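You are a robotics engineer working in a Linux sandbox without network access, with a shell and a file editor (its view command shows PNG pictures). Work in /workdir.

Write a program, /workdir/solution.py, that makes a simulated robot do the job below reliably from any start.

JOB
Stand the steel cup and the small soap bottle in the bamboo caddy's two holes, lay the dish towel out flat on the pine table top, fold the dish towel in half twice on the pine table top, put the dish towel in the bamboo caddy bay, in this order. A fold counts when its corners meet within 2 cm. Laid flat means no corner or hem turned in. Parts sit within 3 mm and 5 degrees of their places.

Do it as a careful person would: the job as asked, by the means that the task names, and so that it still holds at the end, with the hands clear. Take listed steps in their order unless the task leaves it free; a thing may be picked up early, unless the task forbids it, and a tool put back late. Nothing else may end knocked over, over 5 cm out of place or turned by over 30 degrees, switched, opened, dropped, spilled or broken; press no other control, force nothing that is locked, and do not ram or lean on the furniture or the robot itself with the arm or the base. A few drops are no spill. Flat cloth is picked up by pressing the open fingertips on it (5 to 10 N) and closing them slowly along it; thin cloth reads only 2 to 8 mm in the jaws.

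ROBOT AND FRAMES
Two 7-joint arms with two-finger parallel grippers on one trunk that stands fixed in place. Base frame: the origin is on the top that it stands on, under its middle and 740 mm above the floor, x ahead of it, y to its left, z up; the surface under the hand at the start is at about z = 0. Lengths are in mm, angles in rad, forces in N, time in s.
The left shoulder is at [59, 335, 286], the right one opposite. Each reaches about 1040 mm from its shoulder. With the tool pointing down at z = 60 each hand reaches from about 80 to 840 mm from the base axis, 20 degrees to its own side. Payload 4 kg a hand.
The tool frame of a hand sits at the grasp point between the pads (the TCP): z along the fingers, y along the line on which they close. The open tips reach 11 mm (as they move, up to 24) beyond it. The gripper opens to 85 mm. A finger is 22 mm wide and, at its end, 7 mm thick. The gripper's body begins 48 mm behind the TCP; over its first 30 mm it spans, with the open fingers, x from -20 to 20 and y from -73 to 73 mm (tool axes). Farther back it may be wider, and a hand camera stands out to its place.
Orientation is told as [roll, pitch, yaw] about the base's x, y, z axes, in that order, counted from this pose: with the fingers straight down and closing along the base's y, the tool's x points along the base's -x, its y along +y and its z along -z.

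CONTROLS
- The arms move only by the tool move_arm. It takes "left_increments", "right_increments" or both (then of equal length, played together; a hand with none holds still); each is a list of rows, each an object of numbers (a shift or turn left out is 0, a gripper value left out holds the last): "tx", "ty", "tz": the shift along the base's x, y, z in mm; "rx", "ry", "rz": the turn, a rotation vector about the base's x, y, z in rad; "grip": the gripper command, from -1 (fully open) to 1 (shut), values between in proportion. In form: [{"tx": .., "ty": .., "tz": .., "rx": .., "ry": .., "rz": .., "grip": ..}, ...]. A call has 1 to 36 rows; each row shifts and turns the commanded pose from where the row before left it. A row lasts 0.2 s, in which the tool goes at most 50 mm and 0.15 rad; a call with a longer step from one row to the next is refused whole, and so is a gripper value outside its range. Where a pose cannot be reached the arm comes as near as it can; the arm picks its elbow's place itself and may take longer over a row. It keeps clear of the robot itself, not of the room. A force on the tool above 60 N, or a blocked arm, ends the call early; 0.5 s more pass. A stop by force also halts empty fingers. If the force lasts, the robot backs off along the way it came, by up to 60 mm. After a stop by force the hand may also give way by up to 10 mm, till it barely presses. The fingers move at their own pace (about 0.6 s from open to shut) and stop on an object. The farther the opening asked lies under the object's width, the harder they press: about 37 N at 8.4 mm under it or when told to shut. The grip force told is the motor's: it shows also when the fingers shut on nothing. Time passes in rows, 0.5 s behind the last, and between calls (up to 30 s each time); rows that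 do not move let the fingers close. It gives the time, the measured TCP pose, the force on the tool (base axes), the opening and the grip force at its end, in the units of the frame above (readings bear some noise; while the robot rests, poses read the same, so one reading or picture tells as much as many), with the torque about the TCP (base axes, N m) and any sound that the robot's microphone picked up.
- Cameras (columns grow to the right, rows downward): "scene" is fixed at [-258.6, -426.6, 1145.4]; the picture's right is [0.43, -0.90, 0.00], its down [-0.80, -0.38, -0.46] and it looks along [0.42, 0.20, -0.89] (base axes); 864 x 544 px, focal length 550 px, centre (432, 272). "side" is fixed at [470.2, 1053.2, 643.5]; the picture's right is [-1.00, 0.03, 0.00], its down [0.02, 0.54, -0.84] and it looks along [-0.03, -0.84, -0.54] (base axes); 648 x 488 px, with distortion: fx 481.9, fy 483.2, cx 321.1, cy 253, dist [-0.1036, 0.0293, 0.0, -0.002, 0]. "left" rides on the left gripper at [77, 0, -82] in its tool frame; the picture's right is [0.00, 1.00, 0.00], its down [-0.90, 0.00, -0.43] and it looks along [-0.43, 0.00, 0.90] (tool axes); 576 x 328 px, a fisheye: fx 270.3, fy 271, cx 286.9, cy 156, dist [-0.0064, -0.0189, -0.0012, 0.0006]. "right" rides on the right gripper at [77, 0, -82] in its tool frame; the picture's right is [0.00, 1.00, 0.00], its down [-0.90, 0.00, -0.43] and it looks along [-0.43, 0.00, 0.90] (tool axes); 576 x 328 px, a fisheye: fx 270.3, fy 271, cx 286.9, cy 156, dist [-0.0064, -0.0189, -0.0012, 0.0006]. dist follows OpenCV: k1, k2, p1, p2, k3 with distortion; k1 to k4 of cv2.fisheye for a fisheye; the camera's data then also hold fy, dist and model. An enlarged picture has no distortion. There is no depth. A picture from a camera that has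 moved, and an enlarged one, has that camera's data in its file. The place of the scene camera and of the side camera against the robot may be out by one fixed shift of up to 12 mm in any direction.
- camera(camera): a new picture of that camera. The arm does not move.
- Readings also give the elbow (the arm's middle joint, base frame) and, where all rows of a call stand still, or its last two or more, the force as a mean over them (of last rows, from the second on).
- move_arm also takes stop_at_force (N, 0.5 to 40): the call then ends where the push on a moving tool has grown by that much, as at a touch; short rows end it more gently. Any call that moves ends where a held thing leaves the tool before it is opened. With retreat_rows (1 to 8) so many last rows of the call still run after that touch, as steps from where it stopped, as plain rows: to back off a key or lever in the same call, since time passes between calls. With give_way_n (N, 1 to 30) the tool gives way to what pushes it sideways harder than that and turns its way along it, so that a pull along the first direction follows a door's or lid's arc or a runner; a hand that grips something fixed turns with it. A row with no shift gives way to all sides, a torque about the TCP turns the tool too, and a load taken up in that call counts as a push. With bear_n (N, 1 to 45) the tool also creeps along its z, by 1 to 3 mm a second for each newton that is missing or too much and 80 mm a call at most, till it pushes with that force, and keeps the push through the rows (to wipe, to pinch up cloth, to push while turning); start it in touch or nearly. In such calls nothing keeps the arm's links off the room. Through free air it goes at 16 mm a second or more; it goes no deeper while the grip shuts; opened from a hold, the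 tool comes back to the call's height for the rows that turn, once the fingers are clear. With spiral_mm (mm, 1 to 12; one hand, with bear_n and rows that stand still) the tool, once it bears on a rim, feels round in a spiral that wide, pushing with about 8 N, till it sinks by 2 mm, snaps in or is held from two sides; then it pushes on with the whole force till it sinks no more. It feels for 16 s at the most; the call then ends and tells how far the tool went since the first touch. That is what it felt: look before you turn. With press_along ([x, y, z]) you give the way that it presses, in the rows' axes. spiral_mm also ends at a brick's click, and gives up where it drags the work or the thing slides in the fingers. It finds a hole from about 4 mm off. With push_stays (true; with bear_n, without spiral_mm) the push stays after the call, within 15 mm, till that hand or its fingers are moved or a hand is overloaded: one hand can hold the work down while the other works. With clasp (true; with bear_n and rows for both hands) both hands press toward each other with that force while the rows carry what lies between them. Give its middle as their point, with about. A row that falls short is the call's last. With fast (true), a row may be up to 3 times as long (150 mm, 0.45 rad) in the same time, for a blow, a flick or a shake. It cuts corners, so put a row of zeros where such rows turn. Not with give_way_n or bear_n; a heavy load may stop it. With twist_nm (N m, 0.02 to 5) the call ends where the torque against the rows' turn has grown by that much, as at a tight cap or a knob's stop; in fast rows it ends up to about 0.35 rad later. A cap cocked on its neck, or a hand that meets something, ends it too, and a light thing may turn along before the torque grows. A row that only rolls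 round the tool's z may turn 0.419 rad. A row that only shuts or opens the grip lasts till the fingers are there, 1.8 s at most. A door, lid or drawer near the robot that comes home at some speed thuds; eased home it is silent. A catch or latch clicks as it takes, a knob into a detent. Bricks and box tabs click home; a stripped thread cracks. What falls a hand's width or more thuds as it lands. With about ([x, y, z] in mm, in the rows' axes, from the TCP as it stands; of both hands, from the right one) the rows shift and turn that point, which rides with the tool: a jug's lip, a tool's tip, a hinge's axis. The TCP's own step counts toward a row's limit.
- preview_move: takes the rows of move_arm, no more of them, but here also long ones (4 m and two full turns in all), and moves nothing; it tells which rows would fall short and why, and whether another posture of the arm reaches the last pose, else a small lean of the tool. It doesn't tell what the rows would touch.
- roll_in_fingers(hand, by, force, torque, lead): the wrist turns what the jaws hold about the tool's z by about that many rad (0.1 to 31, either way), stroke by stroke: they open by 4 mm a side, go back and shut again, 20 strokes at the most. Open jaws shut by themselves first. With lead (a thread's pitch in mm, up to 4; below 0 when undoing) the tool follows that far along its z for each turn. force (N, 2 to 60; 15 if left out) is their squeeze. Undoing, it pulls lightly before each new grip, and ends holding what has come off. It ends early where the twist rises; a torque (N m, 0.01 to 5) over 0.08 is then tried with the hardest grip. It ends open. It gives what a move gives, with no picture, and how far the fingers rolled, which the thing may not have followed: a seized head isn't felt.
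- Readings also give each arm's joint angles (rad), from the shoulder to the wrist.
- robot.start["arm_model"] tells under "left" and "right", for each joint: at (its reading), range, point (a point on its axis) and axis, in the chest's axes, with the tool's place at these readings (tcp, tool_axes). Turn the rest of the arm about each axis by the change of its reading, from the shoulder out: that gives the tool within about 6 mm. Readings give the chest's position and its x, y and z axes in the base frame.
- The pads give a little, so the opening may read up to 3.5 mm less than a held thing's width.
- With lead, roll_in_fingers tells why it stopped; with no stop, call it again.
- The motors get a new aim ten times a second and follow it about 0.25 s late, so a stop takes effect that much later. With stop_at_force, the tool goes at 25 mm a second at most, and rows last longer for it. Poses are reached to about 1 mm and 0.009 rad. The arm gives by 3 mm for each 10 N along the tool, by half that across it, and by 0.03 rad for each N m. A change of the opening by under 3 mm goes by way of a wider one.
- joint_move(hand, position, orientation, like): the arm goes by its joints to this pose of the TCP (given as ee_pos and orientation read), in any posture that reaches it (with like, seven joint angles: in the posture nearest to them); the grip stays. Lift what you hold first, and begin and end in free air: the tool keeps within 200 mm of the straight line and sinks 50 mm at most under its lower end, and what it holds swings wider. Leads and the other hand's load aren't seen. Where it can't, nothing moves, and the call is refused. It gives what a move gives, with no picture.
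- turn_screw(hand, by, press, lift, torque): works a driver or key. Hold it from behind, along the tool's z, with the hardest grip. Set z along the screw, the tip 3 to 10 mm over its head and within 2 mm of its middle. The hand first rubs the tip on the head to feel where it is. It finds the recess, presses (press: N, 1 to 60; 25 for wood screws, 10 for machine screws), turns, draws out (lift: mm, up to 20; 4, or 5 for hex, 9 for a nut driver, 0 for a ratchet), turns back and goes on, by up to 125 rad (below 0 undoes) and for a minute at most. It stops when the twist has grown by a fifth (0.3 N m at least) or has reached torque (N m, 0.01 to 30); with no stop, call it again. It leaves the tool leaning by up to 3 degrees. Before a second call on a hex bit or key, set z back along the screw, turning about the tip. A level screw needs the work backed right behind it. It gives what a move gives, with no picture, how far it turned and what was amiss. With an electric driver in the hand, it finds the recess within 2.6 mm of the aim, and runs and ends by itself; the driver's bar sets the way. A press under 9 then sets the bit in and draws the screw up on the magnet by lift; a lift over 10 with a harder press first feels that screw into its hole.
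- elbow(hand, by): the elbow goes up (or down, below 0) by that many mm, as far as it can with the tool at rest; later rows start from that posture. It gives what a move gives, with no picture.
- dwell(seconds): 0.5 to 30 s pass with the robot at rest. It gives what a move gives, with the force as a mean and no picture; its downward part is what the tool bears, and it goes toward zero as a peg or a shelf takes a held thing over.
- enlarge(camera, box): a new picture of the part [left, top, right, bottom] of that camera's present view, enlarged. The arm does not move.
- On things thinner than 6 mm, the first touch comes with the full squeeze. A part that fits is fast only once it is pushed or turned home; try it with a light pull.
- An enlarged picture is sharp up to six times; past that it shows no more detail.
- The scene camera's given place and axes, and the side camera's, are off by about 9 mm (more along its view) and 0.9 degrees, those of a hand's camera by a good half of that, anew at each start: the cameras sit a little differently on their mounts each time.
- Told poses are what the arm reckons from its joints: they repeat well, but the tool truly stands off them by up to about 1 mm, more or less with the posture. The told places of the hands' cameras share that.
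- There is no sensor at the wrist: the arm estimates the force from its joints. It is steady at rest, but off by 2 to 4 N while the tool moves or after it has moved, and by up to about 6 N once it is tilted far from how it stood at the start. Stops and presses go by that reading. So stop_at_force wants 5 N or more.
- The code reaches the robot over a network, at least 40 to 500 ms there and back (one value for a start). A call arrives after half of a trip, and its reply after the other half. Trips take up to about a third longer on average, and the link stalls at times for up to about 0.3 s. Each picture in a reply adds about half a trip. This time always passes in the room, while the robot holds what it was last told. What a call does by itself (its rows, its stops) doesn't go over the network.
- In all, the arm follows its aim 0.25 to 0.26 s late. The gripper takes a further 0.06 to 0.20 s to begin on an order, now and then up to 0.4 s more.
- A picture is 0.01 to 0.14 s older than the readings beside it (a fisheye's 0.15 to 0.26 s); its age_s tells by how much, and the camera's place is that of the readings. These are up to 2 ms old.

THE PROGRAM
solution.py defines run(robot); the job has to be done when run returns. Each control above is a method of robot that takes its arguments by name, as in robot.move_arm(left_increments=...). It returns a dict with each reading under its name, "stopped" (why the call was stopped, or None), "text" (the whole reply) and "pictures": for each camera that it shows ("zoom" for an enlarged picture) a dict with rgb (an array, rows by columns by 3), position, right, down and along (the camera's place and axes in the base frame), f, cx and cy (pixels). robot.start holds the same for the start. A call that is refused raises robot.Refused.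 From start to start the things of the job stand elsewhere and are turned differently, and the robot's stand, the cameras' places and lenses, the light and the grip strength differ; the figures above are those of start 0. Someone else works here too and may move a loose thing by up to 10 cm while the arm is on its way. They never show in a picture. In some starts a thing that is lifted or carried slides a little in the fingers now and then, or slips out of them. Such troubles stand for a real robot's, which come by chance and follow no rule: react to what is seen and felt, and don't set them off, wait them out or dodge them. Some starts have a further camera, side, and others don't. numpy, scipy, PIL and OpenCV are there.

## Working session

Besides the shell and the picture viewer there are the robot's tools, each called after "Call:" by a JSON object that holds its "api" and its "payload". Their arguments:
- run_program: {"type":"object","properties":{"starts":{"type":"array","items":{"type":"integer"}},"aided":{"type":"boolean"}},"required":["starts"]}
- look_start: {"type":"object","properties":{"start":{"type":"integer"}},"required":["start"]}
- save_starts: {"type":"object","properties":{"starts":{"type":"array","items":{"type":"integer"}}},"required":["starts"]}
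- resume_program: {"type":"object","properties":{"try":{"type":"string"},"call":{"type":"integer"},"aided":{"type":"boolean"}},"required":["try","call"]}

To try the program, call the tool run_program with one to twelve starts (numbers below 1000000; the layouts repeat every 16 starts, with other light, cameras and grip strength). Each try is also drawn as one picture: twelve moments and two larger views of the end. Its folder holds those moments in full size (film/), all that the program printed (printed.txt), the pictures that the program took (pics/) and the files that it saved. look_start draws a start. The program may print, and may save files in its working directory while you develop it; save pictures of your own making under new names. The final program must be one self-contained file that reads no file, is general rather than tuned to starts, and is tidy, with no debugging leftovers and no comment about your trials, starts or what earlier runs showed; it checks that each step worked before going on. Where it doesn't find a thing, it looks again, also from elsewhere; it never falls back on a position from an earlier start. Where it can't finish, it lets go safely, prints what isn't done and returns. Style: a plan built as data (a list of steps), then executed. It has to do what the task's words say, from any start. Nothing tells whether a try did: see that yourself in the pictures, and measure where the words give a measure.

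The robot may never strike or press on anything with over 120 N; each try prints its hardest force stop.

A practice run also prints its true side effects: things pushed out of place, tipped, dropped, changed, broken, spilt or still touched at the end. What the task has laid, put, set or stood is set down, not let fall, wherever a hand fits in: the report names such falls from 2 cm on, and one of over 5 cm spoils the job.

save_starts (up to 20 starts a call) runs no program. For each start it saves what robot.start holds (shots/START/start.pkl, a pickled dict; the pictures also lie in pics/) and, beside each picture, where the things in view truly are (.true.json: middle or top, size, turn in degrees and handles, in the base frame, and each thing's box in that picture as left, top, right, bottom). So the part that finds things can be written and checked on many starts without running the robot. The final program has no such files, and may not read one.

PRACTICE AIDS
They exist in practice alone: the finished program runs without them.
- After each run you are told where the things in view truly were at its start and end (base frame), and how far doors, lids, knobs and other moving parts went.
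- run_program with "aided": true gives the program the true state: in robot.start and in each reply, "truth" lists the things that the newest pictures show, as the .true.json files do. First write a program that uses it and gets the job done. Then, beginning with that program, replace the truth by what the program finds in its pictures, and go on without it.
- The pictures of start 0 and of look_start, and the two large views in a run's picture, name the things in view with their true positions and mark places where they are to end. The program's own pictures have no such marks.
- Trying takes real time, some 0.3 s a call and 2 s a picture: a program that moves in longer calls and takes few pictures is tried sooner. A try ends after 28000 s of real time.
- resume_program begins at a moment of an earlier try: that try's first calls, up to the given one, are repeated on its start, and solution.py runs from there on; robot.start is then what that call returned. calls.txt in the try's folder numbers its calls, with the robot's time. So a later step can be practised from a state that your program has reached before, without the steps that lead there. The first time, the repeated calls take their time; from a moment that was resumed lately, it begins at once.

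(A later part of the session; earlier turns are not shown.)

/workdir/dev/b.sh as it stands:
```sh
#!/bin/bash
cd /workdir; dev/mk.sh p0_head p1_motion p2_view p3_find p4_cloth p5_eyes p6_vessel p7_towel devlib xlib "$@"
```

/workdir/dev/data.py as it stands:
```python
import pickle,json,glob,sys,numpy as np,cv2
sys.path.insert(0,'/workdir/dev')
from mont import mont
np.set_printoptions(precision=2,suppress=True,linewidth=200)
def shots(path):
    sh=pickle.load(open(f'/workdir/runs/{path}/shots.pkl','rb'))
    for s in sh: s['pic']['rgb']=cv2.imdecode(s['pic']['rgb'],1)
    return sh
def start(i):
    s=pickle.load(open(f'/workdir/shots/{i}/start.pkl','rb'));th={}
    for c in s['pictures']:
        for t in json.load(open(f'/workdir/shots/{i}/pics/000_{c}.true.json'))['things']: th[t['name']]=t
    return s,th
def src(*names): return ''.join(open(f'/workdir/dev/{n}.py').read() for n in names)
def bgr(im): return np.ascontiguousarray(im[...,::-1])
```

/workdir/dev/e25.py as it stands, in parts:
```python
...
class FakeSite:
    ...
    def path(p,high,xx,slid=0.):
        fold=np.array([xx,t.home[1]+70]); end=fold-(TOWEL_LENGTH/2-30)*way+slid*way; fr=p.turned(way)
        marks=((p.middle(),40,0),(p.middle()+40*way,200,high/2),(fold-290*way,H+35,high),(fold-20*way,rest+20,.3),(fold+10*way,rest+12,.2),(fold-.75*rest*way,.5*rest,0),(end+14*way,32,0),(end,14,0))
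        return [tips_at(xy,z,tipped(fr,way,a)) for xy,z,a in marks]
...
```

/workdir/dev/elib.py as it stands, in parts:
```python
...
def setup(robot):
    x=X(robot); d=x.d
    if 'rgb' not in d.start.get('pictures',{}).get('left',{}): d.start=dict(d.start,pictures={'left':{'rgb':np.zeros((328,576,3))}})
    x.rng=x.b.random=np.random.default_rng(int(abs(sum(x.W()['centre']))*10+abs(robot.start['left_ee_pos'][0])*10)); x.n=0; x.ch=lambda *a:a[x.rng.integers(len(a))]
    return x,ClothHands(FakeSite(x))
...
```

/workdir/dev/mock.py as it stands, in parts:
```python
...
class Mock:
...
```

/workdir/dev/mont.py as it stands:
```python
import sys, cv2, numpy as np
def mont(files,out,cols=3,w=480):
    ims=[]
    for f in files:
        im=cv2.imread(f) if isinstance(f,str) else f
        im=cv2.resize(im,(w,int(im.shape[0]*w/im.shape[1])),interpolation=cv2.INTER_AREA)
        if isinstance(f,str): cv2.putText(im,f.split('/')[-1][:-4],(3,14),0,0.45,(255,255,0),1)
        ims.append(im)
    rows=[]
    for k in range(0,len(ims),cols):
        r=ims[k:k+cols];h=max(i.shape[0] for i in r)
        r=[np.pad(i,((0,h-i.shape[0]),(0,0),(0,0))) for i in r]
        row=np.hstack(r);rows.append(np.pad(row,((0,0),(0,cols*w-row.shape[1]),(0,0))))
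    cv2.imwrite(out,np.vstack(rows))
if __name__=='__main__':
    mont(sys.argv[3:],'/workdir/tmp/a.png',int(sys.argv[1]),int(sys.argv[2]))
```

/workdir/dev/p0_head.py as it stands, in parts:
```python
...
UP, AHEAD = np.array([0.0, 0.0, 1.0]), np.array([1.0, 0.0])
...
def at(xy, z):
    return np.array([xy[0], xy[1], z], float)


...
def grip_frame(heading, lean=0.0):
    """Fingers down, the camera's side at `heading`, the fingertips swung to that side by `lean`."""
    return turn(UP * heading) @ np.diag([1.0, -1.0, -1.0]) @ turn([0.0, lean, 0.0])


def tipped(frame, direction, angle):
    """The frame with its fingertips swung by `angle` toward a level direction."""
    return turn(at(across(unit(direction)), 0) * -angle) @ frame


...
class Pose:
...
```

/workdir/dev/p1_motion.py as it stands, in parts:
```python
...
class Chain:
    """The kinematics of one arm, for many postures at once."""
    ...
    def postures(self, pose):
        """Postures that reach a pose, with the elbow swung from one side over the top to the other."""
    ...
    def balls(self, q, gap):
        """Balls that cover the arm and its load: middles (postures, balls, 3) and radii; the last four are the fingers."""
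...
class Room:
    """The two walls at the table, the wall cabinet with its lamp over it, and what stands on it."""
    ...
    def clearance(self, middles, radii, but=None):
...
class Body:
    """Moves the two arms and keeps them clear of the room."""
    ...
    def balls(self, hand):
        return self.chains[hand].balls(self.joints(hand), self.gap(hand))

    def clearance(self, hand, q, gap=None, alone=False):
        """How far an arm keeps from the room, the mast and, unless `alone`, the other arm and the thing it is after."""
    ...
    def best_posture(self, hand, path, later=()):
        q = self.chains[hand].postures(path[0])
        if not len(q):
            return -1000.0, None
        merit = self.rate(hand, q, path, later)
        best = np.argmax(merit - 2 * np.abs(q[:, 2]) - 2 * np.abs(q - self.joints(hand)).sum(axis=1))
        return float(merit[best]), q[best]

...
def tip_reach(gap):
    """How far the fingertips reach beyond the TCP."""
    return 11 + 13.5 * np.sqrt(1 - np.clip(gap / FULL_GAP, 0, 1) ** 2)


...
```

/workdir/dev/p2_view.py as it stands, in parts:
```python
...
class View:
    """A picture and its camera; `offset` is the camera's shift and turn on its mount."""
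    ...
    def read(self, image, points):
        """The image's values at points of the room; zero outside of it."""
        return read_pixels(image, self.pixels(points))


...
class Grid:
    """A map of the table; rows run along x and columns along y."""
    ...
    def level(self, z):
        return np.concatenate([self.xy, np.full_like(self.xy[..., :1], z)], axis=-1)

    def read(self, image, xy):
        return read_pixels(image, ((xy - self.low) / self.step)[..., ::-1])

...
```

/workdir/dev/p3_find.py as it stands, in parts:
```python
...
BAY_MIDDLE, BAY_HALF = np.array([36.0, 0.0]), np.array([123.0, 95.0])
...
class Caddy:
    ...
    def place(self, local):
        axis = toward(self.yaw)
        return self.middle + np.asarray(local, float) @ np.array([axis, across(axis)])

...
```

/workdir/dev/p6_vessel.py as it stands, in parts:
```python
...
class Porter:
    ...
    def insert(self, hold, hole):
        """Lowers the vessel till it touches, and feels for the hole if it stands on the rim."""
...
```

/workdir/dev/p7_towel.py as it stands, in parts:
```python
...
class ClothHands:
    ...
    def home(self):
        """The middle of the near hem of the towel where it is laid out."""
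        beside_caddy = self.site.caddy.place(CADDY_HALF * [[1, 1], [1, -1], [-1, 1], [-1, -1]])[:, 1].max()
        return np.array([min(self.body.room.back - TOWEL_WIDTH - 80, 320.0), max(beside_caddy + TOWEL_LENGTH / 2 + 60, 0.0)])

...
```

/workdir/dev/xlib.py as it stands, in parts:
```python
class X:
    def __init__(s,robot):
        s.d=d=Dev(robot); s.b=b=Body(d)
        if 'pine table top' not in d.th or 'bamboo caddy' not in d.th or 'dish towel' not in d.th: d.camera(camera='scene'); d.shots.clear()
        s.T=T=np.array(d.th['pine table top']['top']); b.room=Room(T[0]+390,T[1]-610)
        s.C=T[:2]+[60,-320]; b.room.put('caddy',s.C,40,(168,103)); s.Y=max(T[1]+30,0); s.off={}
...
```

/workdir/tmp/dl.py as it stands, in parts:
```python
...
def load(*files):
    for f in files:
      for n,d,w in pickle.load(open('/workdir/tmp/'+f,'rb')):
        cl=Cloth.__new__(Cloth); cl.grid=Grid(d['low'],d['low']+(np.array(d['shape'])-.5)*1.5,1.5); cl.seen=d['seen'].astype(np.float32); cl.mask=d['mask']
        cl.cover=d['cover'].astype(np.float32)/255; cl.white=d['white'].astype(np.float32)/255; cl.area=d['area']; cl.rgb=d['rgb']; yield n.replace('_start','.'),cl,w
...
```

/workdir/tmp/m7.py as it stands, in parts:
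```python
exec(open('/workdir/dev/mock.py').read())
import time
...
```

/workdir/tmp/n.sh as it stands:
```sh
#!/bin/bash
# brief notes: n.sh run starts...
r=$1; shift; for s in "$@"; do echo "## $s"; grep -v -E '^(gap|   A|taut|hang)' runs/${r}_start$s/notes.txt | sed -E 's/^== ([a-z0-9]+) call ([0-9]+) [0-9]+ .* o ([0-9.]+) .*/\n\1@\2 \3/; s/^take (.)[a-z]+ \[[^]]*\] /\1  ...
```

View /workdir/tmp/a.png

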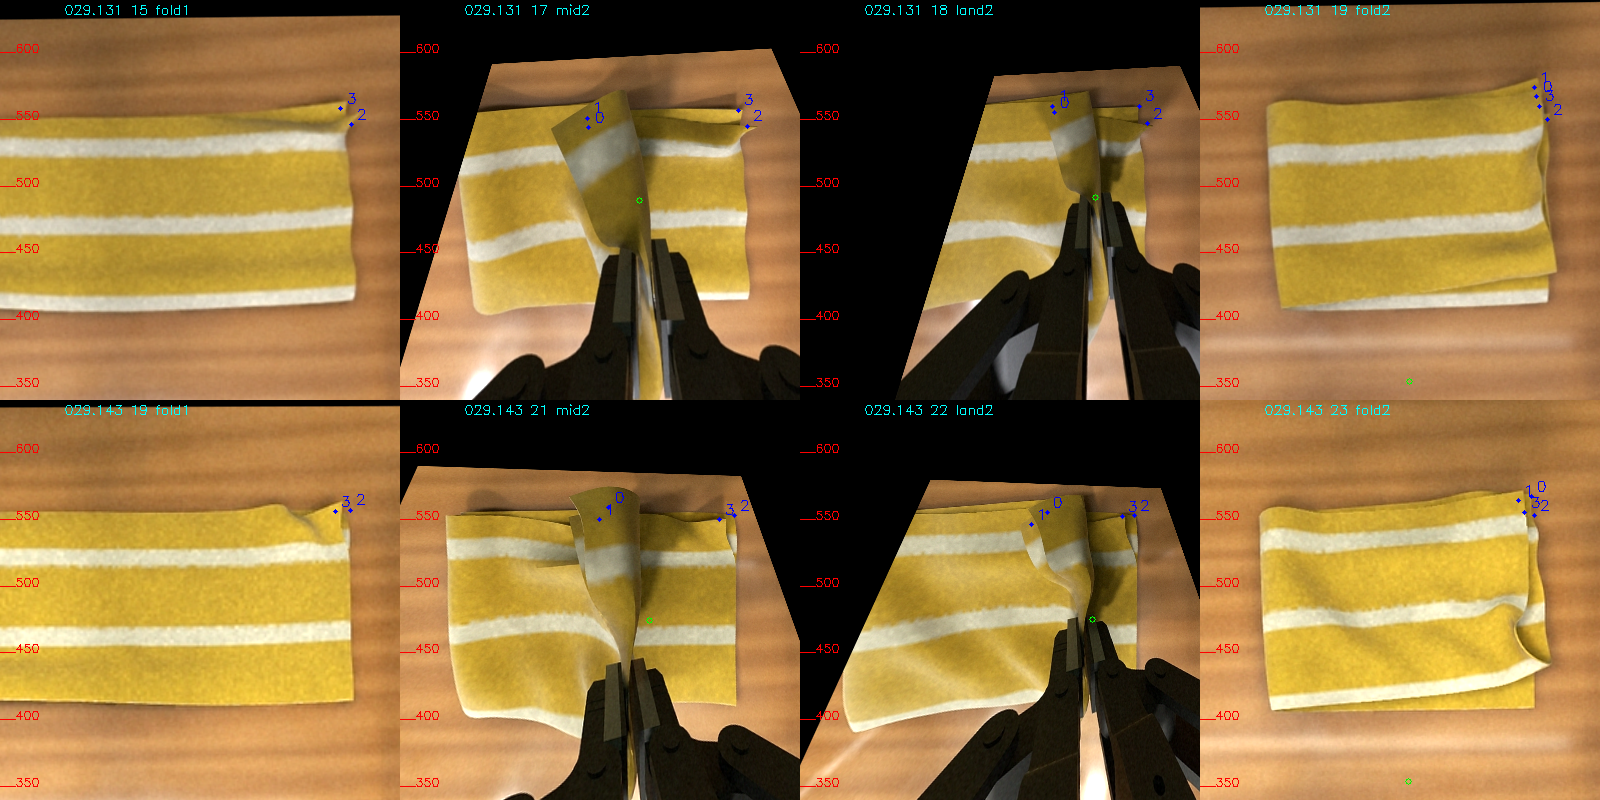

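```bash
cd /workdir/tmp; cat > sb.py <<'E'
import sys; sys.path.insert(0,'/workdir/dev')
from data import *
exec(src('p0_head','p1_motion','p2_view','p3_find'))
ims=[]
for i in range(16):
    st,th=start(i); T=np.array(th['pine table top']['top']); v=View(st['pictures']['scene'])
    G=Grid(T[:2]+[-900,300],T[:2]+[500,1700],4); im=bgr(v.read(v.rgb,G.level(-740))[::-1,::-1]).astype(np.uint8).copy()
    for y in range(400,1700,200): u=int(349-(y-300)/4); cv2.line(im,(u,0),(u,10),(0,0,255),1); cv2.putText(im,str(y),(u-12,22),0,.35,(0,255,255),1)
    if (im.sum(2)>0).mean()>.3: cv2.putText(im,str(i),(4,60),0,.6,(255,255,0),1); ims.append(im)
mont(ims[:10],'/workdir/tmp/a.png',5,350)
E
python sb.py; sed -n 1,45p ../dev/p3_find.py; cat m7.py | head -30
```

```text
# ---------------------------------------------------------------- finding the room and the rigid things

TABLE_MAP, TABLE_SIZE = ((-150, -950), (900, 800)), (793.0, 1211.0)
CADDY_HALF, CADDY_TOP, CADDY_FLOOR = np.array([168.0, 103.0]), 40.0, 6.0
BAY_MIDDLE, BAY_HALF = np.array([36.0, 0.0]), np.array([123.0, 95.0])


@dataclass(frozen=True)
class Vessel:
    """A round thing with a hole of its own, given in the caddy's axes.

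    `rings` (radius, height) enclose its top, which looks dark in the mix of colours `shade`.
    """
    name: str
    radius: float
    height: float
    grip_height: float
    hole: tuple
    hole_radius: float
    rings: tuple
    shade: tuple


CUP = Vessel("steel cup", 27.5, 85.0, 70.0, (-128.0, 50.0), 28.5, ((27.5, 85.0),), (1.5, 0.0, -0.9))
BOTTLE = Vessel("soap bottle", 21.0, 118.0, 76.0, (-128.0, -45.0), 22.0,
                ((21.0, 73.0), (21.0, 80.0), (16.5, 89.0), (11.5, 107.0), (7.0, 116.5)), (0.0, 0.6, 0.4))


@dataclass
class Caddy:
    middle: np.ndarray
    yaw: float

    def place(self, local):
        axis = toward(self.yaw)
        return self.middle + np.asarray(local, float) @ np.array([axis, across(axis)])

    def outline(self, empty):
        """The rims of the empty holes and the edges of the top, each with its darker side on the right."""
        edges = []
        for vessel in empty:
            points, tangents = ring_points(self.place(vessel.hole), vessel.hole_radius, CADDY_TOP)
            edges.append((points, -tangents))
        corners = self.place(CADDY_HALF * [[1, 1], [-1, 1], [-1, -1], [1, -1], [1, 1]])
        for a, b in zip(corners, corners[1:]):
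exec(open('/workdir/dev/mock.py').read())
import time
ST={}
def fake(self,views,room,z=2.):
    self.grid=g=Grid((60,room.right),(room.back+12,room.right+1260),1.5); off=g.xy-ST['mid']; u=off@toward(ST['a']); v=off@across(toward(ST['a']))
    self.mask=(abs(u)<ST['L']/2)&(abs(v)<ST['W']/2); self.area=self.mask.sum()*2.25; self.cover=self.mask.astype(np.float32); self.seen=np.ones_like(self.cover)
    self.white=(self.cover*(abs((v+ST['W']/2-21+29.5)%59-29.5)<7)).astype(np.float32)
Cloth.__init__=fake; Eyes.picture=lambda s,h:None
def note(*a):
    if VERB: print('  ',*a)
VERB=len(sys.argv)>2
_snag=Body.snag
def snag(s,h,p):
    r=_snag(s,h,p)
    if r and VERB:
        ch=s.chains[h]; tr=ch.follow(s.joints(h),p)[0][:,0]; mid,rad=ch.balls(tr,s.gaps(h,p)); fr=np.array([[s.room.clearance(np.repeat(m[None,j:j+1],5,1),rad[[j]*5],s.target)[0] for j in range(len(rad)-4)] for m in mid]); a,b=np.unravel_index(fr.argmin(),fr.shape)
        print("     snag",r,p[-1].R[:,2].round(1),'ball',b,mid[a,b].round(),fr.min().round(),'mast',ball_gap(mid,rad,MAST_BALLS[:,:3],MAST_BALLS[:,3]).min().round(),tr[a].round(1))
    return r
Body.snag=snag
for i in eval(sys.argv[1]):
    m=Mock(i); x,hands=setup(m); watch=lambda *a:None
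    variants(x); V['opener']=[('wedge',1)]; truth_end=lambda p:p; home=hands.home; S=Spreader(hands); F=Folder(hands); heap=np.array(x.W()['centre'][:2]); out=[]
    def st(mid,a,L,W): ST.update(mid=np.array(mid,float),a=a,L=L,W=W); hands.spot=ST['mid']; return hands.survey()
    def lay(k,*a): s=st(*a).sides(); assert S.lay(s[k]),'no plan'
    flat=(home+[145,0],np.pi/2,411,291)
    def brush():
        for s in st(*flat).sides():
            for c in s:
                w=unit(c.long+2*c.short); hands.stroke(c.p+62*w,c.p-30*w)
    steps=dict(pull=lambda:S.pull(st(heap,0.3,200,130)),lay1=lambda:lay(0,heap+[0,-150],np.pi/2+.45,350,240),lay2=lambda:lay(1,*flat),brush=brush,
```

View /workdir/tmp/a.png

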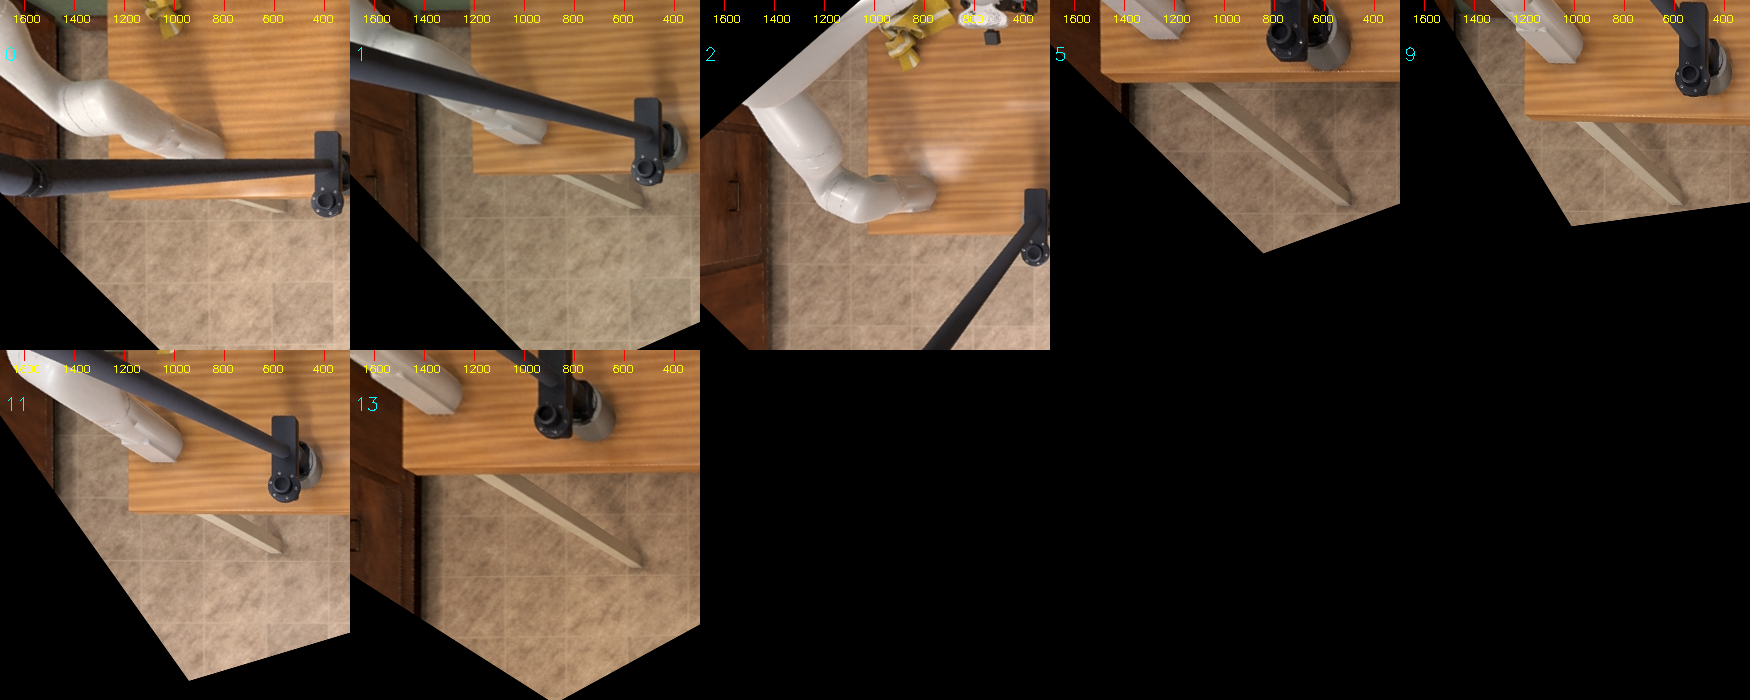

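```bash
cd /workdir/tmp; ./n.sh 029 138 142 139 129 132 | cut -c1-210 | grep -v -E "^(fold|stow|carry)"; python - <<'E'
import sys; sys.path.insert(0,'/workdir/dev')
from data import *
exec(src('p0_head','p1_motion'))
L=pickle.load(open('/workdir/runs/029_start139/log.pkl','rb')); st,th=start(139%16)
ch=Chain(st['arm_model']['left'],np.array(st['chest position'])); T=th['pine table top']['top']; room=Room(T[0]+390,T[1]-610)
for e in L[-4:]:
    s=e['state']
    if 'left_joint angles' not in s: print(e['name']); continue
    q=np.array([s['left_joint angles']]); m,r=ch.balls(q,0); print(e['name'],len(e['kw'].get('left_increments',[])),s['left_ee_pos'],s['left_elbow'],q.round(2),room.clearance(m,r).round(),m[0,2:4].round().tolist())
print(T)
E
```

```text
## 138

## 142

## 139

## 129

## 132

move_arm 18 [605.1, 169.2, 332.4] [121.9, 264.0, 697.0] [[ 0.88  0.21  0.42  2.1   1.87  0.36 -0.64]] [51.] [[110.0, 278.0, 615.0], [122.0, 265.0, 697.0]]
move_arm 7 [605.3, 195.3, 331.9] [120.0, 276.9, 699.2] [[ 0.8   0.18  0.41  2.14  2.04  0.34 -0.76]] [52.] [[109.0, 288.0, 616.0], [120.0, 277.0, 699.0]]
move_arm 24 [415.3, 186.4, 67.2] [244.0, 260.1, 658.1] [[ 0.39  0.49 -0.11  2.27  0.83  0.23  0.31]] [-12.] [[208.0, 275.0, 583.0], [244.0, 260.0, 658.0]]
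move_arm 2 [408.4, 184.3, 57.5] [245.1, 246.2, 654.2] [[ 0.45  0.51 -0.04  2.3   0.87  0.16  0.27]] [-12.] [[209.0, 263.0, 580.0], [245.0, 245.0, 654.0]]
[298.0, -175.0, 0.0]grep: runs/029_start138/notes.txt: No such file or directory
grep: runs/029_start142/notes.txt: No such file or directory
grep: runs/029_start139/notes.txt: No such file or directory
grep: runs/029_start129/notes.txt: No such file or directory
grep: runs/029_start132/notes.txt: No such file or directory
```

```bash
cd /workdir/tmp; python ov.py 8 220 280 029.138 029.142 029.129 029.132
```

```text
40
```

View /workdir/tmp/a.png

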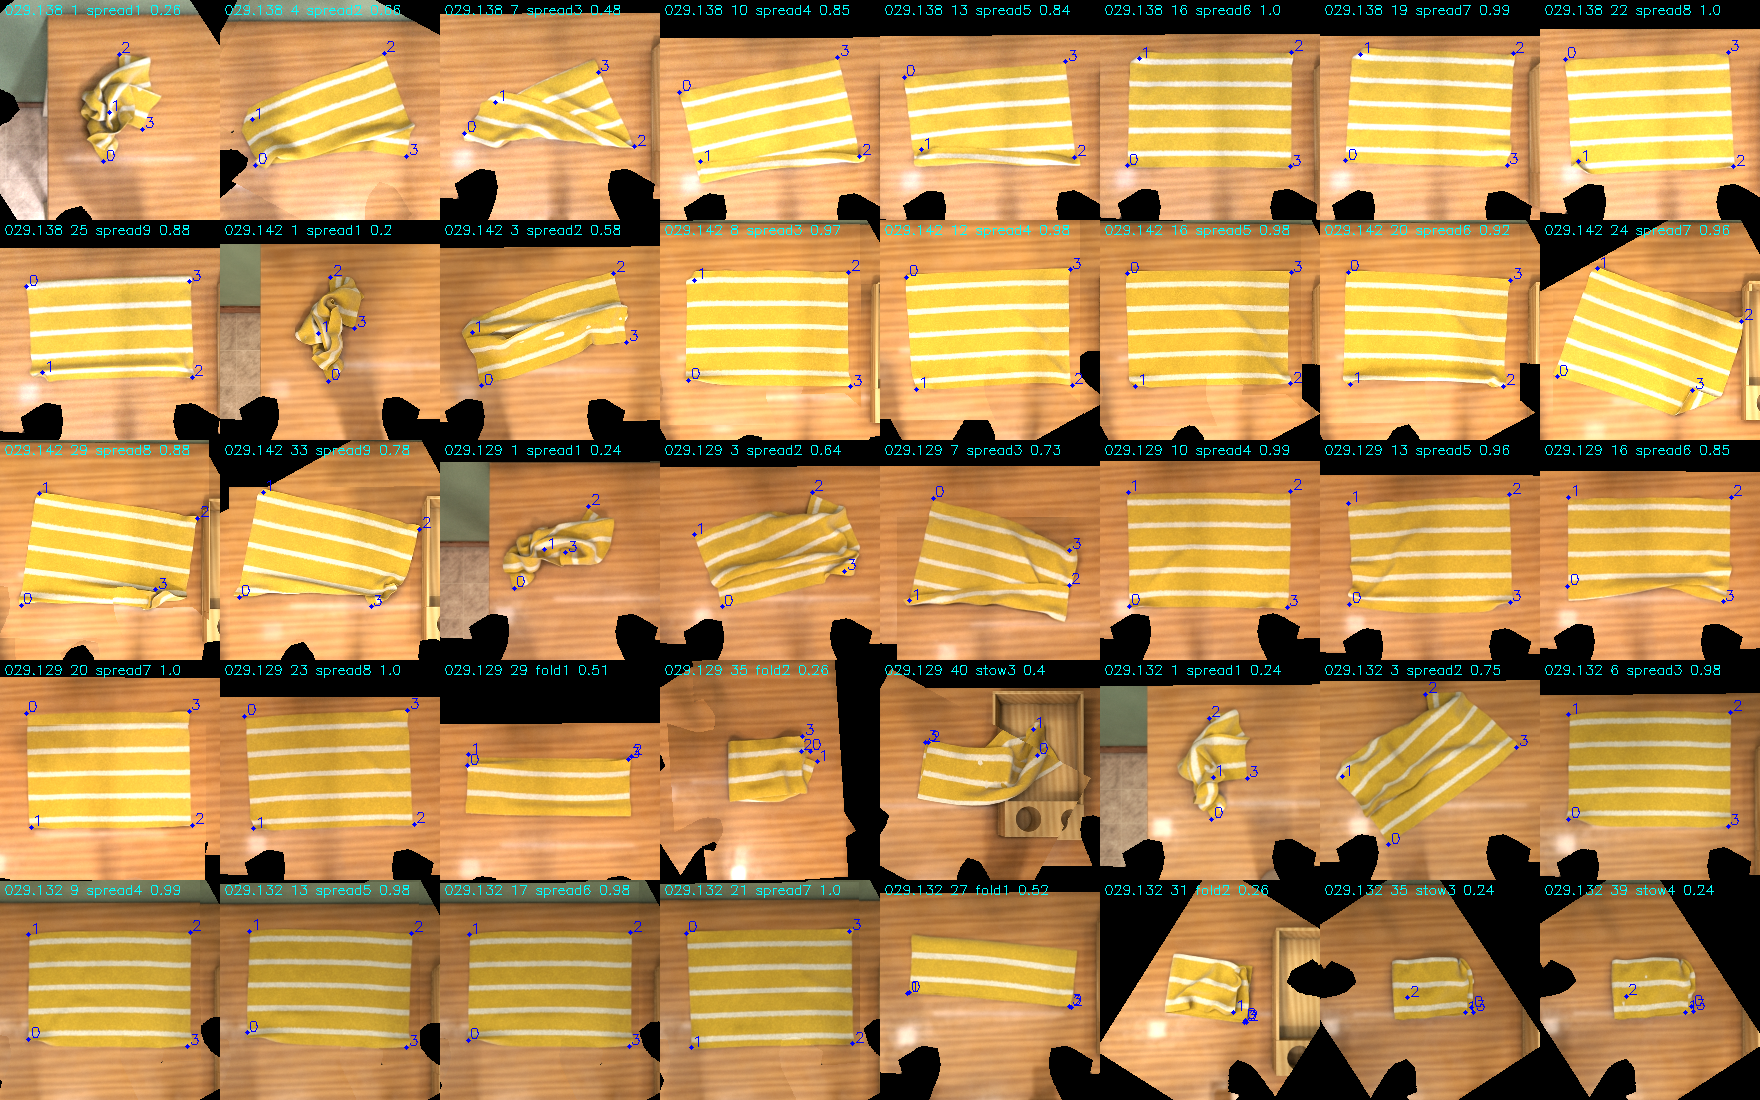

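```bash
cd /workdir; grep -n "def spread" -A48 dev/p7_v3.py | head -75; grep -n "def find_walls" -B22 -A40 dev/p3_find.py; grep -n "def tints" -A14 dev/p2_view.py
```

```text
290:    def spread(self):
291-        hands, laid, strokes = self.hands, False, 0
292-        for _ in range(V['rounds']):
293-            cloth = hands.survey()
294-            share, sides = cloth.area / (TOWEL_LENGTH * TOWEL_WIDTH), cloth.sides()
295-            wrong = faults(sides)
296-            watch("spread", cloth, sides, wrong)
297-            if laid and share > 0.95 and not wrong:
298-                return
299-            try:
300-                if laid and share > 0.8 and strokes:
301-                    strokes -= 1
302-                    for corner in wrong:
303-                        inward = unit(corner.long + 2 * corner.short)
304-                        hands.stroke(corner.p + 62 * inward + 6 * corner.long, corner.p - 30 * inward + 6 * corner.long)
305-                    continue
306-                if share > 0.8:
307-                    hems = sides[::-1] if laid else sides
308-                else:
309-                    hems = [ends for _, ends in sorted(cloth.hems() if share > 0.32 else [], key=self.liking)[:-4:-1]]
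310-                laid = False
311-                for ends in hems:
312-                    if self.lay(ends):
313-                        laid, strokes = True, 1 + any(turns_over(*pair) for pair in zip(HANDS, ends))
314-                        break
315-                else:
316-                    self.pull(cloth)
317-            except Trouble as trouble:
318-                note("TROUBLE", trouble)
319-                hands.let_go()
320-        raise Trouble("the towel does not lie flat")
321-
322-    def liking(self, hem):
323-        """The merit of a hem for laying the towel out; some chance in it keeps a vain try from being repeated."""
324-        merit, ends = hem
325-        return merit - 0.4 * sum(turns_over(*pair) for pair in zip(HANDS, ends)) + 0.5 * self.body.random.random()
326-
327-    def pull(self, cloth):
328-        """Draws a tip at the side of a heap across the table, which opens the heap."""
329-        hands, middle, home, outline = self.hands, cloth.middle(), self.hands.home, cloth.outline()
330-        side = "right" if middle[1] > home[1] + 60 else "left"
331-        way = unit(home + [160, 380 if side == "left" else -200] - middle)
332-        goal = middle + min(V['pull'], (middle[1] - home[1] + 200) / abs(way[1]) if side == "right" else np.inf) * way
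333-        length = unit(np.subtract(*max(combinations(outline[::12], 2), key=lambda ends: dist(*ends))))
334-        aside = unit(2 * np.copysign(1, across(length) @ way) * across(length) + way)
335-        tips = sorted(cloth.tips(), key=lambda tip: -tip.p @ aside - 60 * tip.score)
336-        holds = [(hem_point(cloth, tip), tip.short) for tip in tips if (tip.p - middle) @ aside > 15]
337-        holds.insert(min(len(holds), 1), (outline[np.argmax(outline @ aside)], -aside))
338-        holds.append((outline[np.argmax(outline @ way)], -way))
32-    yaw: float
33-
34-    def place(self, local):
35-        axis = toward(self.yaw)
36-        return self.middle + np.asarray(local, float) @ np.array([axis, across(axis)])
37-
38-    def outline(self, empty):
39-        """The rims of the empty holes and the edges of the top, each with its darker side on the right."""
40-        edges = []
41-        for vessel in empty:
42-            points, tangents = ring_points(self.place(vessel.hole), vessel.hole_radius, CADDY_TOP)
43-            edges.append((points, -tangents))
44-        corners = self.place(CADDY_HALF * [[1, 1], [-1, 1], [-1, -1], [1, -1], [1, 1]])
45-        for a, b in zip(corners, corners[1:]):
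46-            edges.append(line_points(at(a + 0.03 * (b - a), CADDY_TOP), at(b - 0.03 * (b - a), CADDY_TOP), 20))
47-        return join(edges)
48-
49-
50-def wall_shade(yellow, strength):
51-    return ramp(yellow, 0.12, 0.18) * ramp(strength, 0.6, 0.45)
52-
53-
54:def find_walls(views):
55-    """Where the table meets the wall ahead and the wall on the right; None for one that does not show."""
56-    grid = Grid(*TABLE_MAP, 4.0)
57-    ahead, beside = 0, 0
58-    for view, weight in views:
59-        yellow, strength, _ = tints(view.rgb)
60-        wood = view.read(ramp(strength, 0.5, 0.7) * ramp(yellow, 0.2, 0.14) * view.free(), grid.level(0))
61-        wall = view.read(wall_shade(yellow, strength) * view.free(), grid.level(0))
62-        for cells in (1, 2, 4, 7):
63-            ahead = ahead + weight * (np.roll(wood, cells, 0) * np.roll(wall, -cells, 0)).sum(axis=1)
64-            beside = beside + weight * (np.roll(wood, -cells, 1) * np.roll(wall, cells, 1)).sum(axis=0)
65-    ahead, beside = ndimage.gaussian_filter1d(ahead, 1), ndimage.gaussian_filter1d(beside, 1)
66-    corner = grid.place([np.argmax(ahead), np.argmax(beside)])
67-    return [float(c) if votes.max() > 12 else None for c, votes in zip(corner, (ahead, beside))]
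68-
69-
70-def find_caddy(views, yaw=None):
71-    """The caddy's rough place from its paler wood and its two dark holes, near a yaw if one is given; or None."""
72-    grid = Grid(*TABLE_MAP, 6.0)
73-    pale, dark, seen = np.zeros((3,) + grid.xy.shape[:2], np.float32)
74-    for view in views:
75-        yellow, strength, bright = tints(view.rgb)
76-        wood = view.read(ramp(strength, 0.5, 0.65) * ramp(yellow, 0.3, 0.2) * view.free(), grid.level(CADDY_TOP))
77-        light = view.read(np.log(bright), grid.level(CADDY_TOP))
78-        around = blur(light * wood, 4) / (blur(wood, 4) + 1e-3)
79-        pale += wood * view.read(2 * ramp(yellow, 0.02, 0.07) - 1, grid.level(CADDY_TOP))
80-        dark += wood * np.clip((around - light) / 0.25, -1, 1)
81-        seen += wood
82-    pale, dark = pale / np.maximum(seen, 1), dark / np.maximum(seen, 1)
83-    offsets = Grid((-222, -222), (223, 223), grid.step).xy
84-    best = (0.0, None)
85-    for yaw in np.radians(np.arange(0, 360, 5)) if yaw is None else yaw + np.radians(np.arange(-60, 61, 5)):
86-        local = offsets @ np.array([toward(yaw), across(toward(yaw))]).T
87-        out = (np.abs(local) - CADDY_HALF).max(axis=-1)
88-        shape = np.where(out < 0, 0.4 + 0.6 * (out > -30), -1.0 * (out < 30))
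89-        holes = sum(np.linalg.norm(local - v.hole, axis=-1) < v.hole_radius for v in (CUP, BOTTLE))
90-        score = (cv2.filter2D(pale, -1, shape / np.abs(shape).sum(), borderType=cv2.BORDER_CONSTANT)
91-                 + cv2.filter2D(dark, -1, 0.5 * holes / holes.sum(), borderType=cv2.BORDER_CONSTANT))
92-        middle, value = grid.peak(score)
93-        if value > best[0]:
94-            best = (value, Caddy(middle, float(wrap(yaw))))
119:def tints(rgb, sigma=0.8):
120-    """Per pixel: how yellow and how strong its colour is beside the wood's (0 and 1), and its brightness."""
121-    logs = np.log(blur(rgb, sigma) + 5)
122-    green_red, green_blue = logs[..., 1] - logs[..., 0], logs[..., 1] - logs[..., 2]
123-    wood = (green_red < -0.25) & (green_blue > 0.3) & (green_blue < 0.9) & (logs[..., 0] > 4.3)
124-    if wood.mean() < 0.02:
125-        usual = -0.38, 0.55, 4.7
126-    else:
127-        usual = np.median(green_red[wood]), np.median(green_blue[wood]), np.median(logs[..., 1][wood])
128-    return (green_red - usual[0] + 0.62 * (green_blue - usual[1]),
129-            (green_blue - green_red) / (usual[1] - usual[0]), np.exp(logs[..., 1] - usual[2]))
130-
131-
132-def line_points(a, b, count):
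133-    """Points of an edge, and its direction at each."""
```

```bash
cd /workdir; cat dev/p6_vessel.py; cat dev/e12.py; cat dev/mk.sh
```

```text
# ---------------------------------------------------------------- standing the cup and the bottle in the caddy

LOW_CARRY, SWUNG_CARRY, HIGH_CARRY, HOVER = 58.0, 74.0, 140.0, 38.0
LEANS = (0.0, 0.3, -0.3, 0.6, 0.9, -0.6)


@dataclass
class Hold:
    """How the hand stands to an upright vessel."""
    vessel: Vessel
    heading: float
    lean: float

    def pose(self, xy, foot, gap=None):
        return Pose(at(xy, foot + self.vessel.grip_height), grip_frame(self.heading, self.lean), gap)

    def over(self, xy, foot=0.0, gap=None):
        return self.pose(xy, foot + self.vessel.height - self.vessel.grip_height + HOVER, gap)

    def taking(self, xy, height=SWUNG_CARRY):
        return [self.over(xy, 0, FULL_GAP), self.pose(xy, 0), self.pose(xy, height, 0)]

    def placing(self, xy, height=SWUNG_CARRY):
        return [self.pose(xy, height, 0), self.pose(xy, CADDY_FLOOR),
                self.pose(xy, CADDY_FLOOR, 2 * self.vessel.radius + 16), self.over(xy, CADDY_FLOOR)]

    def load(self):
        """A ball round the vessel's lower part, in the tool's frame."""
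        return np.r_[-(self.vessel.grip_height - 20) * grip_frame(0, self.lean)[2], self.vessel.radius + 7]


class Porter:
    """Stands the vessels in their holes."""

    def __init__(self, site):
        self.site, self.body, self.eyes, self.hand = site, site.body, site.eyes, "right"

    def merit(self, path):
        return self.body.best_posture(self.hand, path[:1], path[1:])[0]

    def holds(self, vessel, lean, path):
        """The few holds with which the arm has most room for a path, each with its merit."""
        holds = [Hold(vessel, heading, lean) for heading in np.arange(-np.pi, np.pi, np.pi / 12)]
        rated = [(self.merit(path(hold)), hold) for hold in holds]
        rated.sort(key=lambda entry: abs(entry[1].heading + 0.4) - min(entry[0], 18))
        return [entry for entry in rated[:6] if entry[0] > 2]

    def arc(self, start, end, vessel):
        """A pose between two others, on an arc round the shoulder; None if the vessel would not pass there."""
        shoulder, between = self.body.chains[self.hand].points[1, :2], blend(start, end, 2)[0]
        radius = (dist(start.p[:2], shoulder) + dist(end.p[:2], shoulder)) / 2
        between.p[:2] = shoulder + radius * unit(between.p[:2] - shoulder)
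        feet = np.array([[pose.p] for pose in densify([start, between, end], 15)])
        feet[..., 2] += vessel.radius - vessel.grip_height
        return between if self.body.room.clearance(feet, np.array([vessel.radius]), vessel.name).min() > 10 else None

    def plan(self, vessel, place, hole):
        """The holds at both ends and the level way between them; no way where the arm has to change its posture."""
        best = (0, None)
        for lean in LEANS:
            pairs = list(product(self.holds(vessel, lean, lambda hold: hold.taking(place)),
                                 self.holds(vessel, lean, lambda hold: hold.placing(hole))))
            pairs.sort(key=lambda pair: abs(pair[0][1].heading - pair[1][1].heading))
            for (first_merit, first), (last_merit, last) in pairs[:8]:
                options = [(min(first_merit, last_merit, 18) / 2, (first, [], last))]
                for height in (LOW_CARRY, HIGH_CARRY):
                    taking, placing = first.taking(place, height), last.placing(hole, height)
                    between = self.arc(taking[-1], placing[0], vessel)
                    if between:
                        merit = self.merit([*taking, between, *placing])
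                        options.append((merit, (first, [taking[-1], between, placing[0]], last)))
                        break
                best = max(best, *options, key=lambda option: option[0])
                if best[0] >= 12:
                    return best[1]
        if best[1] is None:
            raise Trouble(f"the {vessel.name} is out of reach")
        return best[1]

    def stand(self, vessel):
        """Takes a vessel to its hole and looks whether it stands in it."""
        body, site = self.body, self.site
        place, hole = site.locate(vessel), site.caddy.place(vessel.hole)
        body.target = vessel.name
        first, way, last = self.plan(vessel, place, hole)
        try:
            place = self.grasp(first, place, [*way, *last.placing(hole)] if way else first.taking(place)[2:])
            self.carry(first, way, last, hole)
            self.insert(last, hole)
        except Trouble:
            if self.holds_fast(vessel) and dist(body.pose(self.hand).p, first.pose(place, 0).p) > 8:
                self.carry(last, [], first, place)
                body.move({self.hand: [first.pose(place, -8)]}, stride=5, stop_at_force=6)
            raise
        finally:
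            self.let_go(first)
        site.confirm_in_hole(vessel)

    def holds_fast(self, vessel):
        return abs(self.body.gap(self.hand) - 2 * vessel.radius + 1) < 4

    def grasp(self, hold, place, later):
        """Grips the vessel after a close look at it; gives its exact place."""
        body, hand, vessel = self.body, self.hand, hold.vessel
        body.reach(hand, [hold.over(place, 0, FULL_GAP)], [hold.pose(place, 0), *later])
        seen = fit_vessel(self.eyes.picture(hand), vessel, place, 24)
        self.site.note_vessel(vessel, seen)
        if seen is None or dist(seen, place) > 9:
            raise Trouble(f"the {vessel.name} has moved")
        body.move({hand: [hold.over(seen)]})
        stopped = body.move({hand: [hold.pose(seen, 0)]}, stride=10, stop_at_force=8)
        self.site.note_vessel(vessel, None)
        if stopped:
            raise Trouble(f"the hand met something on its way down to the {vessel.name}")
        body.set_gap([hand], 0)
        if not self.holds_fast(vessel):
            raise Trouble(f"the fingers missed the {vessel.name}")
        return seen

    def carry(self, first, way, last, goal):
        """Lifts the vessel and brings it over the goal, along the level way if there is one."""
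        body, hand, vessel = self.body, self.hand, first.vessel
        body.move({hand: [body.pose(hand).at_height(way[0].p[2] if way else vessel.grip_height + SWUNG_CARRY)]}, stride=20)
        if way:
            body.move({hand: way[1:]}, stride=30)
        else:
            body.chains[hand].load = first.load()
            body.reach(hand, [last.pose(goal, SWUNG_CARRY)], [last.pose(goal, LOW_CARRY)])
            body.chains[hand].load = NO_LOAD
        body.move({hand: [last.pose(goal, LOW_CARRY)]}, stride=25, rest=1)
        if not self.holds_fast(vessel):
            raise Trouble(f"the {vessel.name} slipped out")

    def insert(self, hold, hole):
        """Lowers the vessel till it touches, and feels for the hole if it stands on the rim."""
        body, hand = self.body, self.hand

        def on_rim():
            return body.pose(hand).p[2] - hold.vessel.grip_height > CADDY_TOP - 12

        body.move({hand: [hold.pose(hole, -4)]}, stride=5, stop_at_force=6)
        if on_rim():
            body.play({hand: [{"tx": 0.0}] * 3}, bear_n=8, spiral_mm=7, press_along=[0, 0, -1])
            body.move({hand: [body.pose(hand).at_height(hold.vessel.grip_height - 4)]}, stride=5, stop_at_force=6)
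        if on_rim():
            raise Trouble(f"the {hold.vessel.name} does not go into its hole")

    def let_go(self, hold):
        """Opens the fingers and lifts them clear of the vessel."""
        body, hand = self.body, self.hand
        body.chains[hand].load = NO_LOAD
        if body.gap(hand) < 2 * hold.vessel.radius + 10:
            body.set_gap([hand], 2 * hold.vessel.radius + 16)
        here = body.pose(hand)
        body.move({hand: [here.at_height(max(here.p[2], hold.over(here.p, CADDY_FLOOR).p[2]))]}, stride=20)
        body.set_gap([hand], FULL_GAP)
        body.target = None
NAMES={CUP:'steel brush cup',BOTTLE:'small soap bottle'}
def run(robot):
    d=Dev(robot); b=Body(d); eyes=Eyes(b); site=Site(b,eyes); P=Porter(site)
    def tv(tag):
        note(tag,round(d.t),*[(d.th.get(n,{}).get('centre'),d.th.get(n,{}).get('tilt')) for n in NAMES.values()],'tcp',b.pose('right').p,b.gap('right'),{v.name:p.round() for v,p in site.places.items()},site.caddy and site.caddy.middle.round(1))
    try:
        d.tag='survey'; site.survey(); tv('survey'); T=d.th['pine table top']['top']; note('room',b.room.back-T[0]-390,b.room.right-T[1]+613)
        for v in (CUP,BOTTLE):
            for k in range(4):
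                d.tag=v.name
                try: P.stand(v); tv('ok'); break
                except Trouble as e: tv('fail'); print('trouble',round(d.t),e); note('trouble',e); d.camera(camera='right')
        if any(l['kw'].get('spiral_mm') for l in d.log): print('spiral')
    except Trouble as e: print('TROUBLE',e)
    finally: d.save()
#!/bin/bash
cd /workdir; for n in "$@"; do cat dev/$n.py; echo; done > solution.py; python3 -c "import solution" && echo built; rm -rf __pycache__
```

```bash
cd /workdir/tmp; cat > k1.py <<'E'
exec(open('/workdir/dev/mock.py').read()); Body.choose=_choose
def tip_at(p,R,gap=0.): return Pose(np.array(p,float)-tip_reach(gap)*R[:,2],R,gap)
for i in (0,1,4,7,9,12,14):
    m=Mock(i); x,t=setup(m); b=x.b; T=x.T; home=t.home; cad=t.site.caddy; b.target='caddy'; edge=T[1]+590; out=[]
    b.state['right_joint angles']=b.chains['right'].postures(Pose(np.array([450,-500,200.]),grip_frame(0,.2)))[5].tolist()
    for way in (-1,1):
        res=[]
        for lean,ang,etilt,htilt in product((0,.3,.5,.7,.85),(1.5,1.1),(.3,0,-.2),(0,.4)):
            a=np.array([0,-1.]); F=grip_frame(0,lean); G=grip_frame(-np.pi/2,lean); X=home[0]+12+45; A=np.array([way,0.])
            R=tipped(F,a,ang); p=np.array([X,edge+14,0]); spine=cad.place(BAY_MIDDLE)+A*118+[0,28]; H=180
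            path=[tip_at(p+[0,70,60],R,60),tip_at(p+[0,60,0],R,60),tip_at(p,R,60)]
            later=[tip_at(p+[0,-40,100],tipped(F,a,.8)),tip_at(p+[0,-160,250],tipped(F,a,.2)),tip_at(at(spine+[0,220],250),tipped(G,AHEAD,htilt)),tip_at(at(spine,250),tipped(G,AHEAD,htilt)),tip_at(at(spine,H+10),tipped(G,AHEAD,htilt)),
               tip_at(at(spine-.6*H*A,.6*H),tipped(G,A,etilt/2)),tip_at(at(spine-(H+3)*A,22),tipped(G,A,etilt)),tip_at(at(spine-(H+28)*A,26),tipped(G,A,etilt),18),tip_at(at(spine-(H+28)*A+[0,50],110),tipped(G,A,etilt),18)]
            res.append((round(b.best_posture('left',path,later)[0]),lean,ang,etilt,htilt))
        good=[r for r in res if r[0]>=10]; good.sort(key=lambda r:(r[1],-r[3],-r[2],-r[0]))
        print(i,way,len(good),good[:3] if good else max(res),flush=True)
E
time python k1.py
```

```text
0 -1 0 (2, 0.3, 1.1, 0, 0.4)
0 1 0 (2, 0.3, 1.1, 0, 0.4)Traceback (most recent call last):
  File "/workdir/tmp/k1.py", line 4, in <module>
    m=Mock(i); x,t=setup(m); b=x.b; T=x.T; home=t.home; cad=t.site.caddy; b.target='caddy'; edge=T[1]+590; out=[]
                   ~~~~~^^^
  File "<string>", line 1842, in setup
TypeError: 'numpy.float64' object is not callable

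real	0m3.834s
user	0m3.857s
sys	0m0.176s
```

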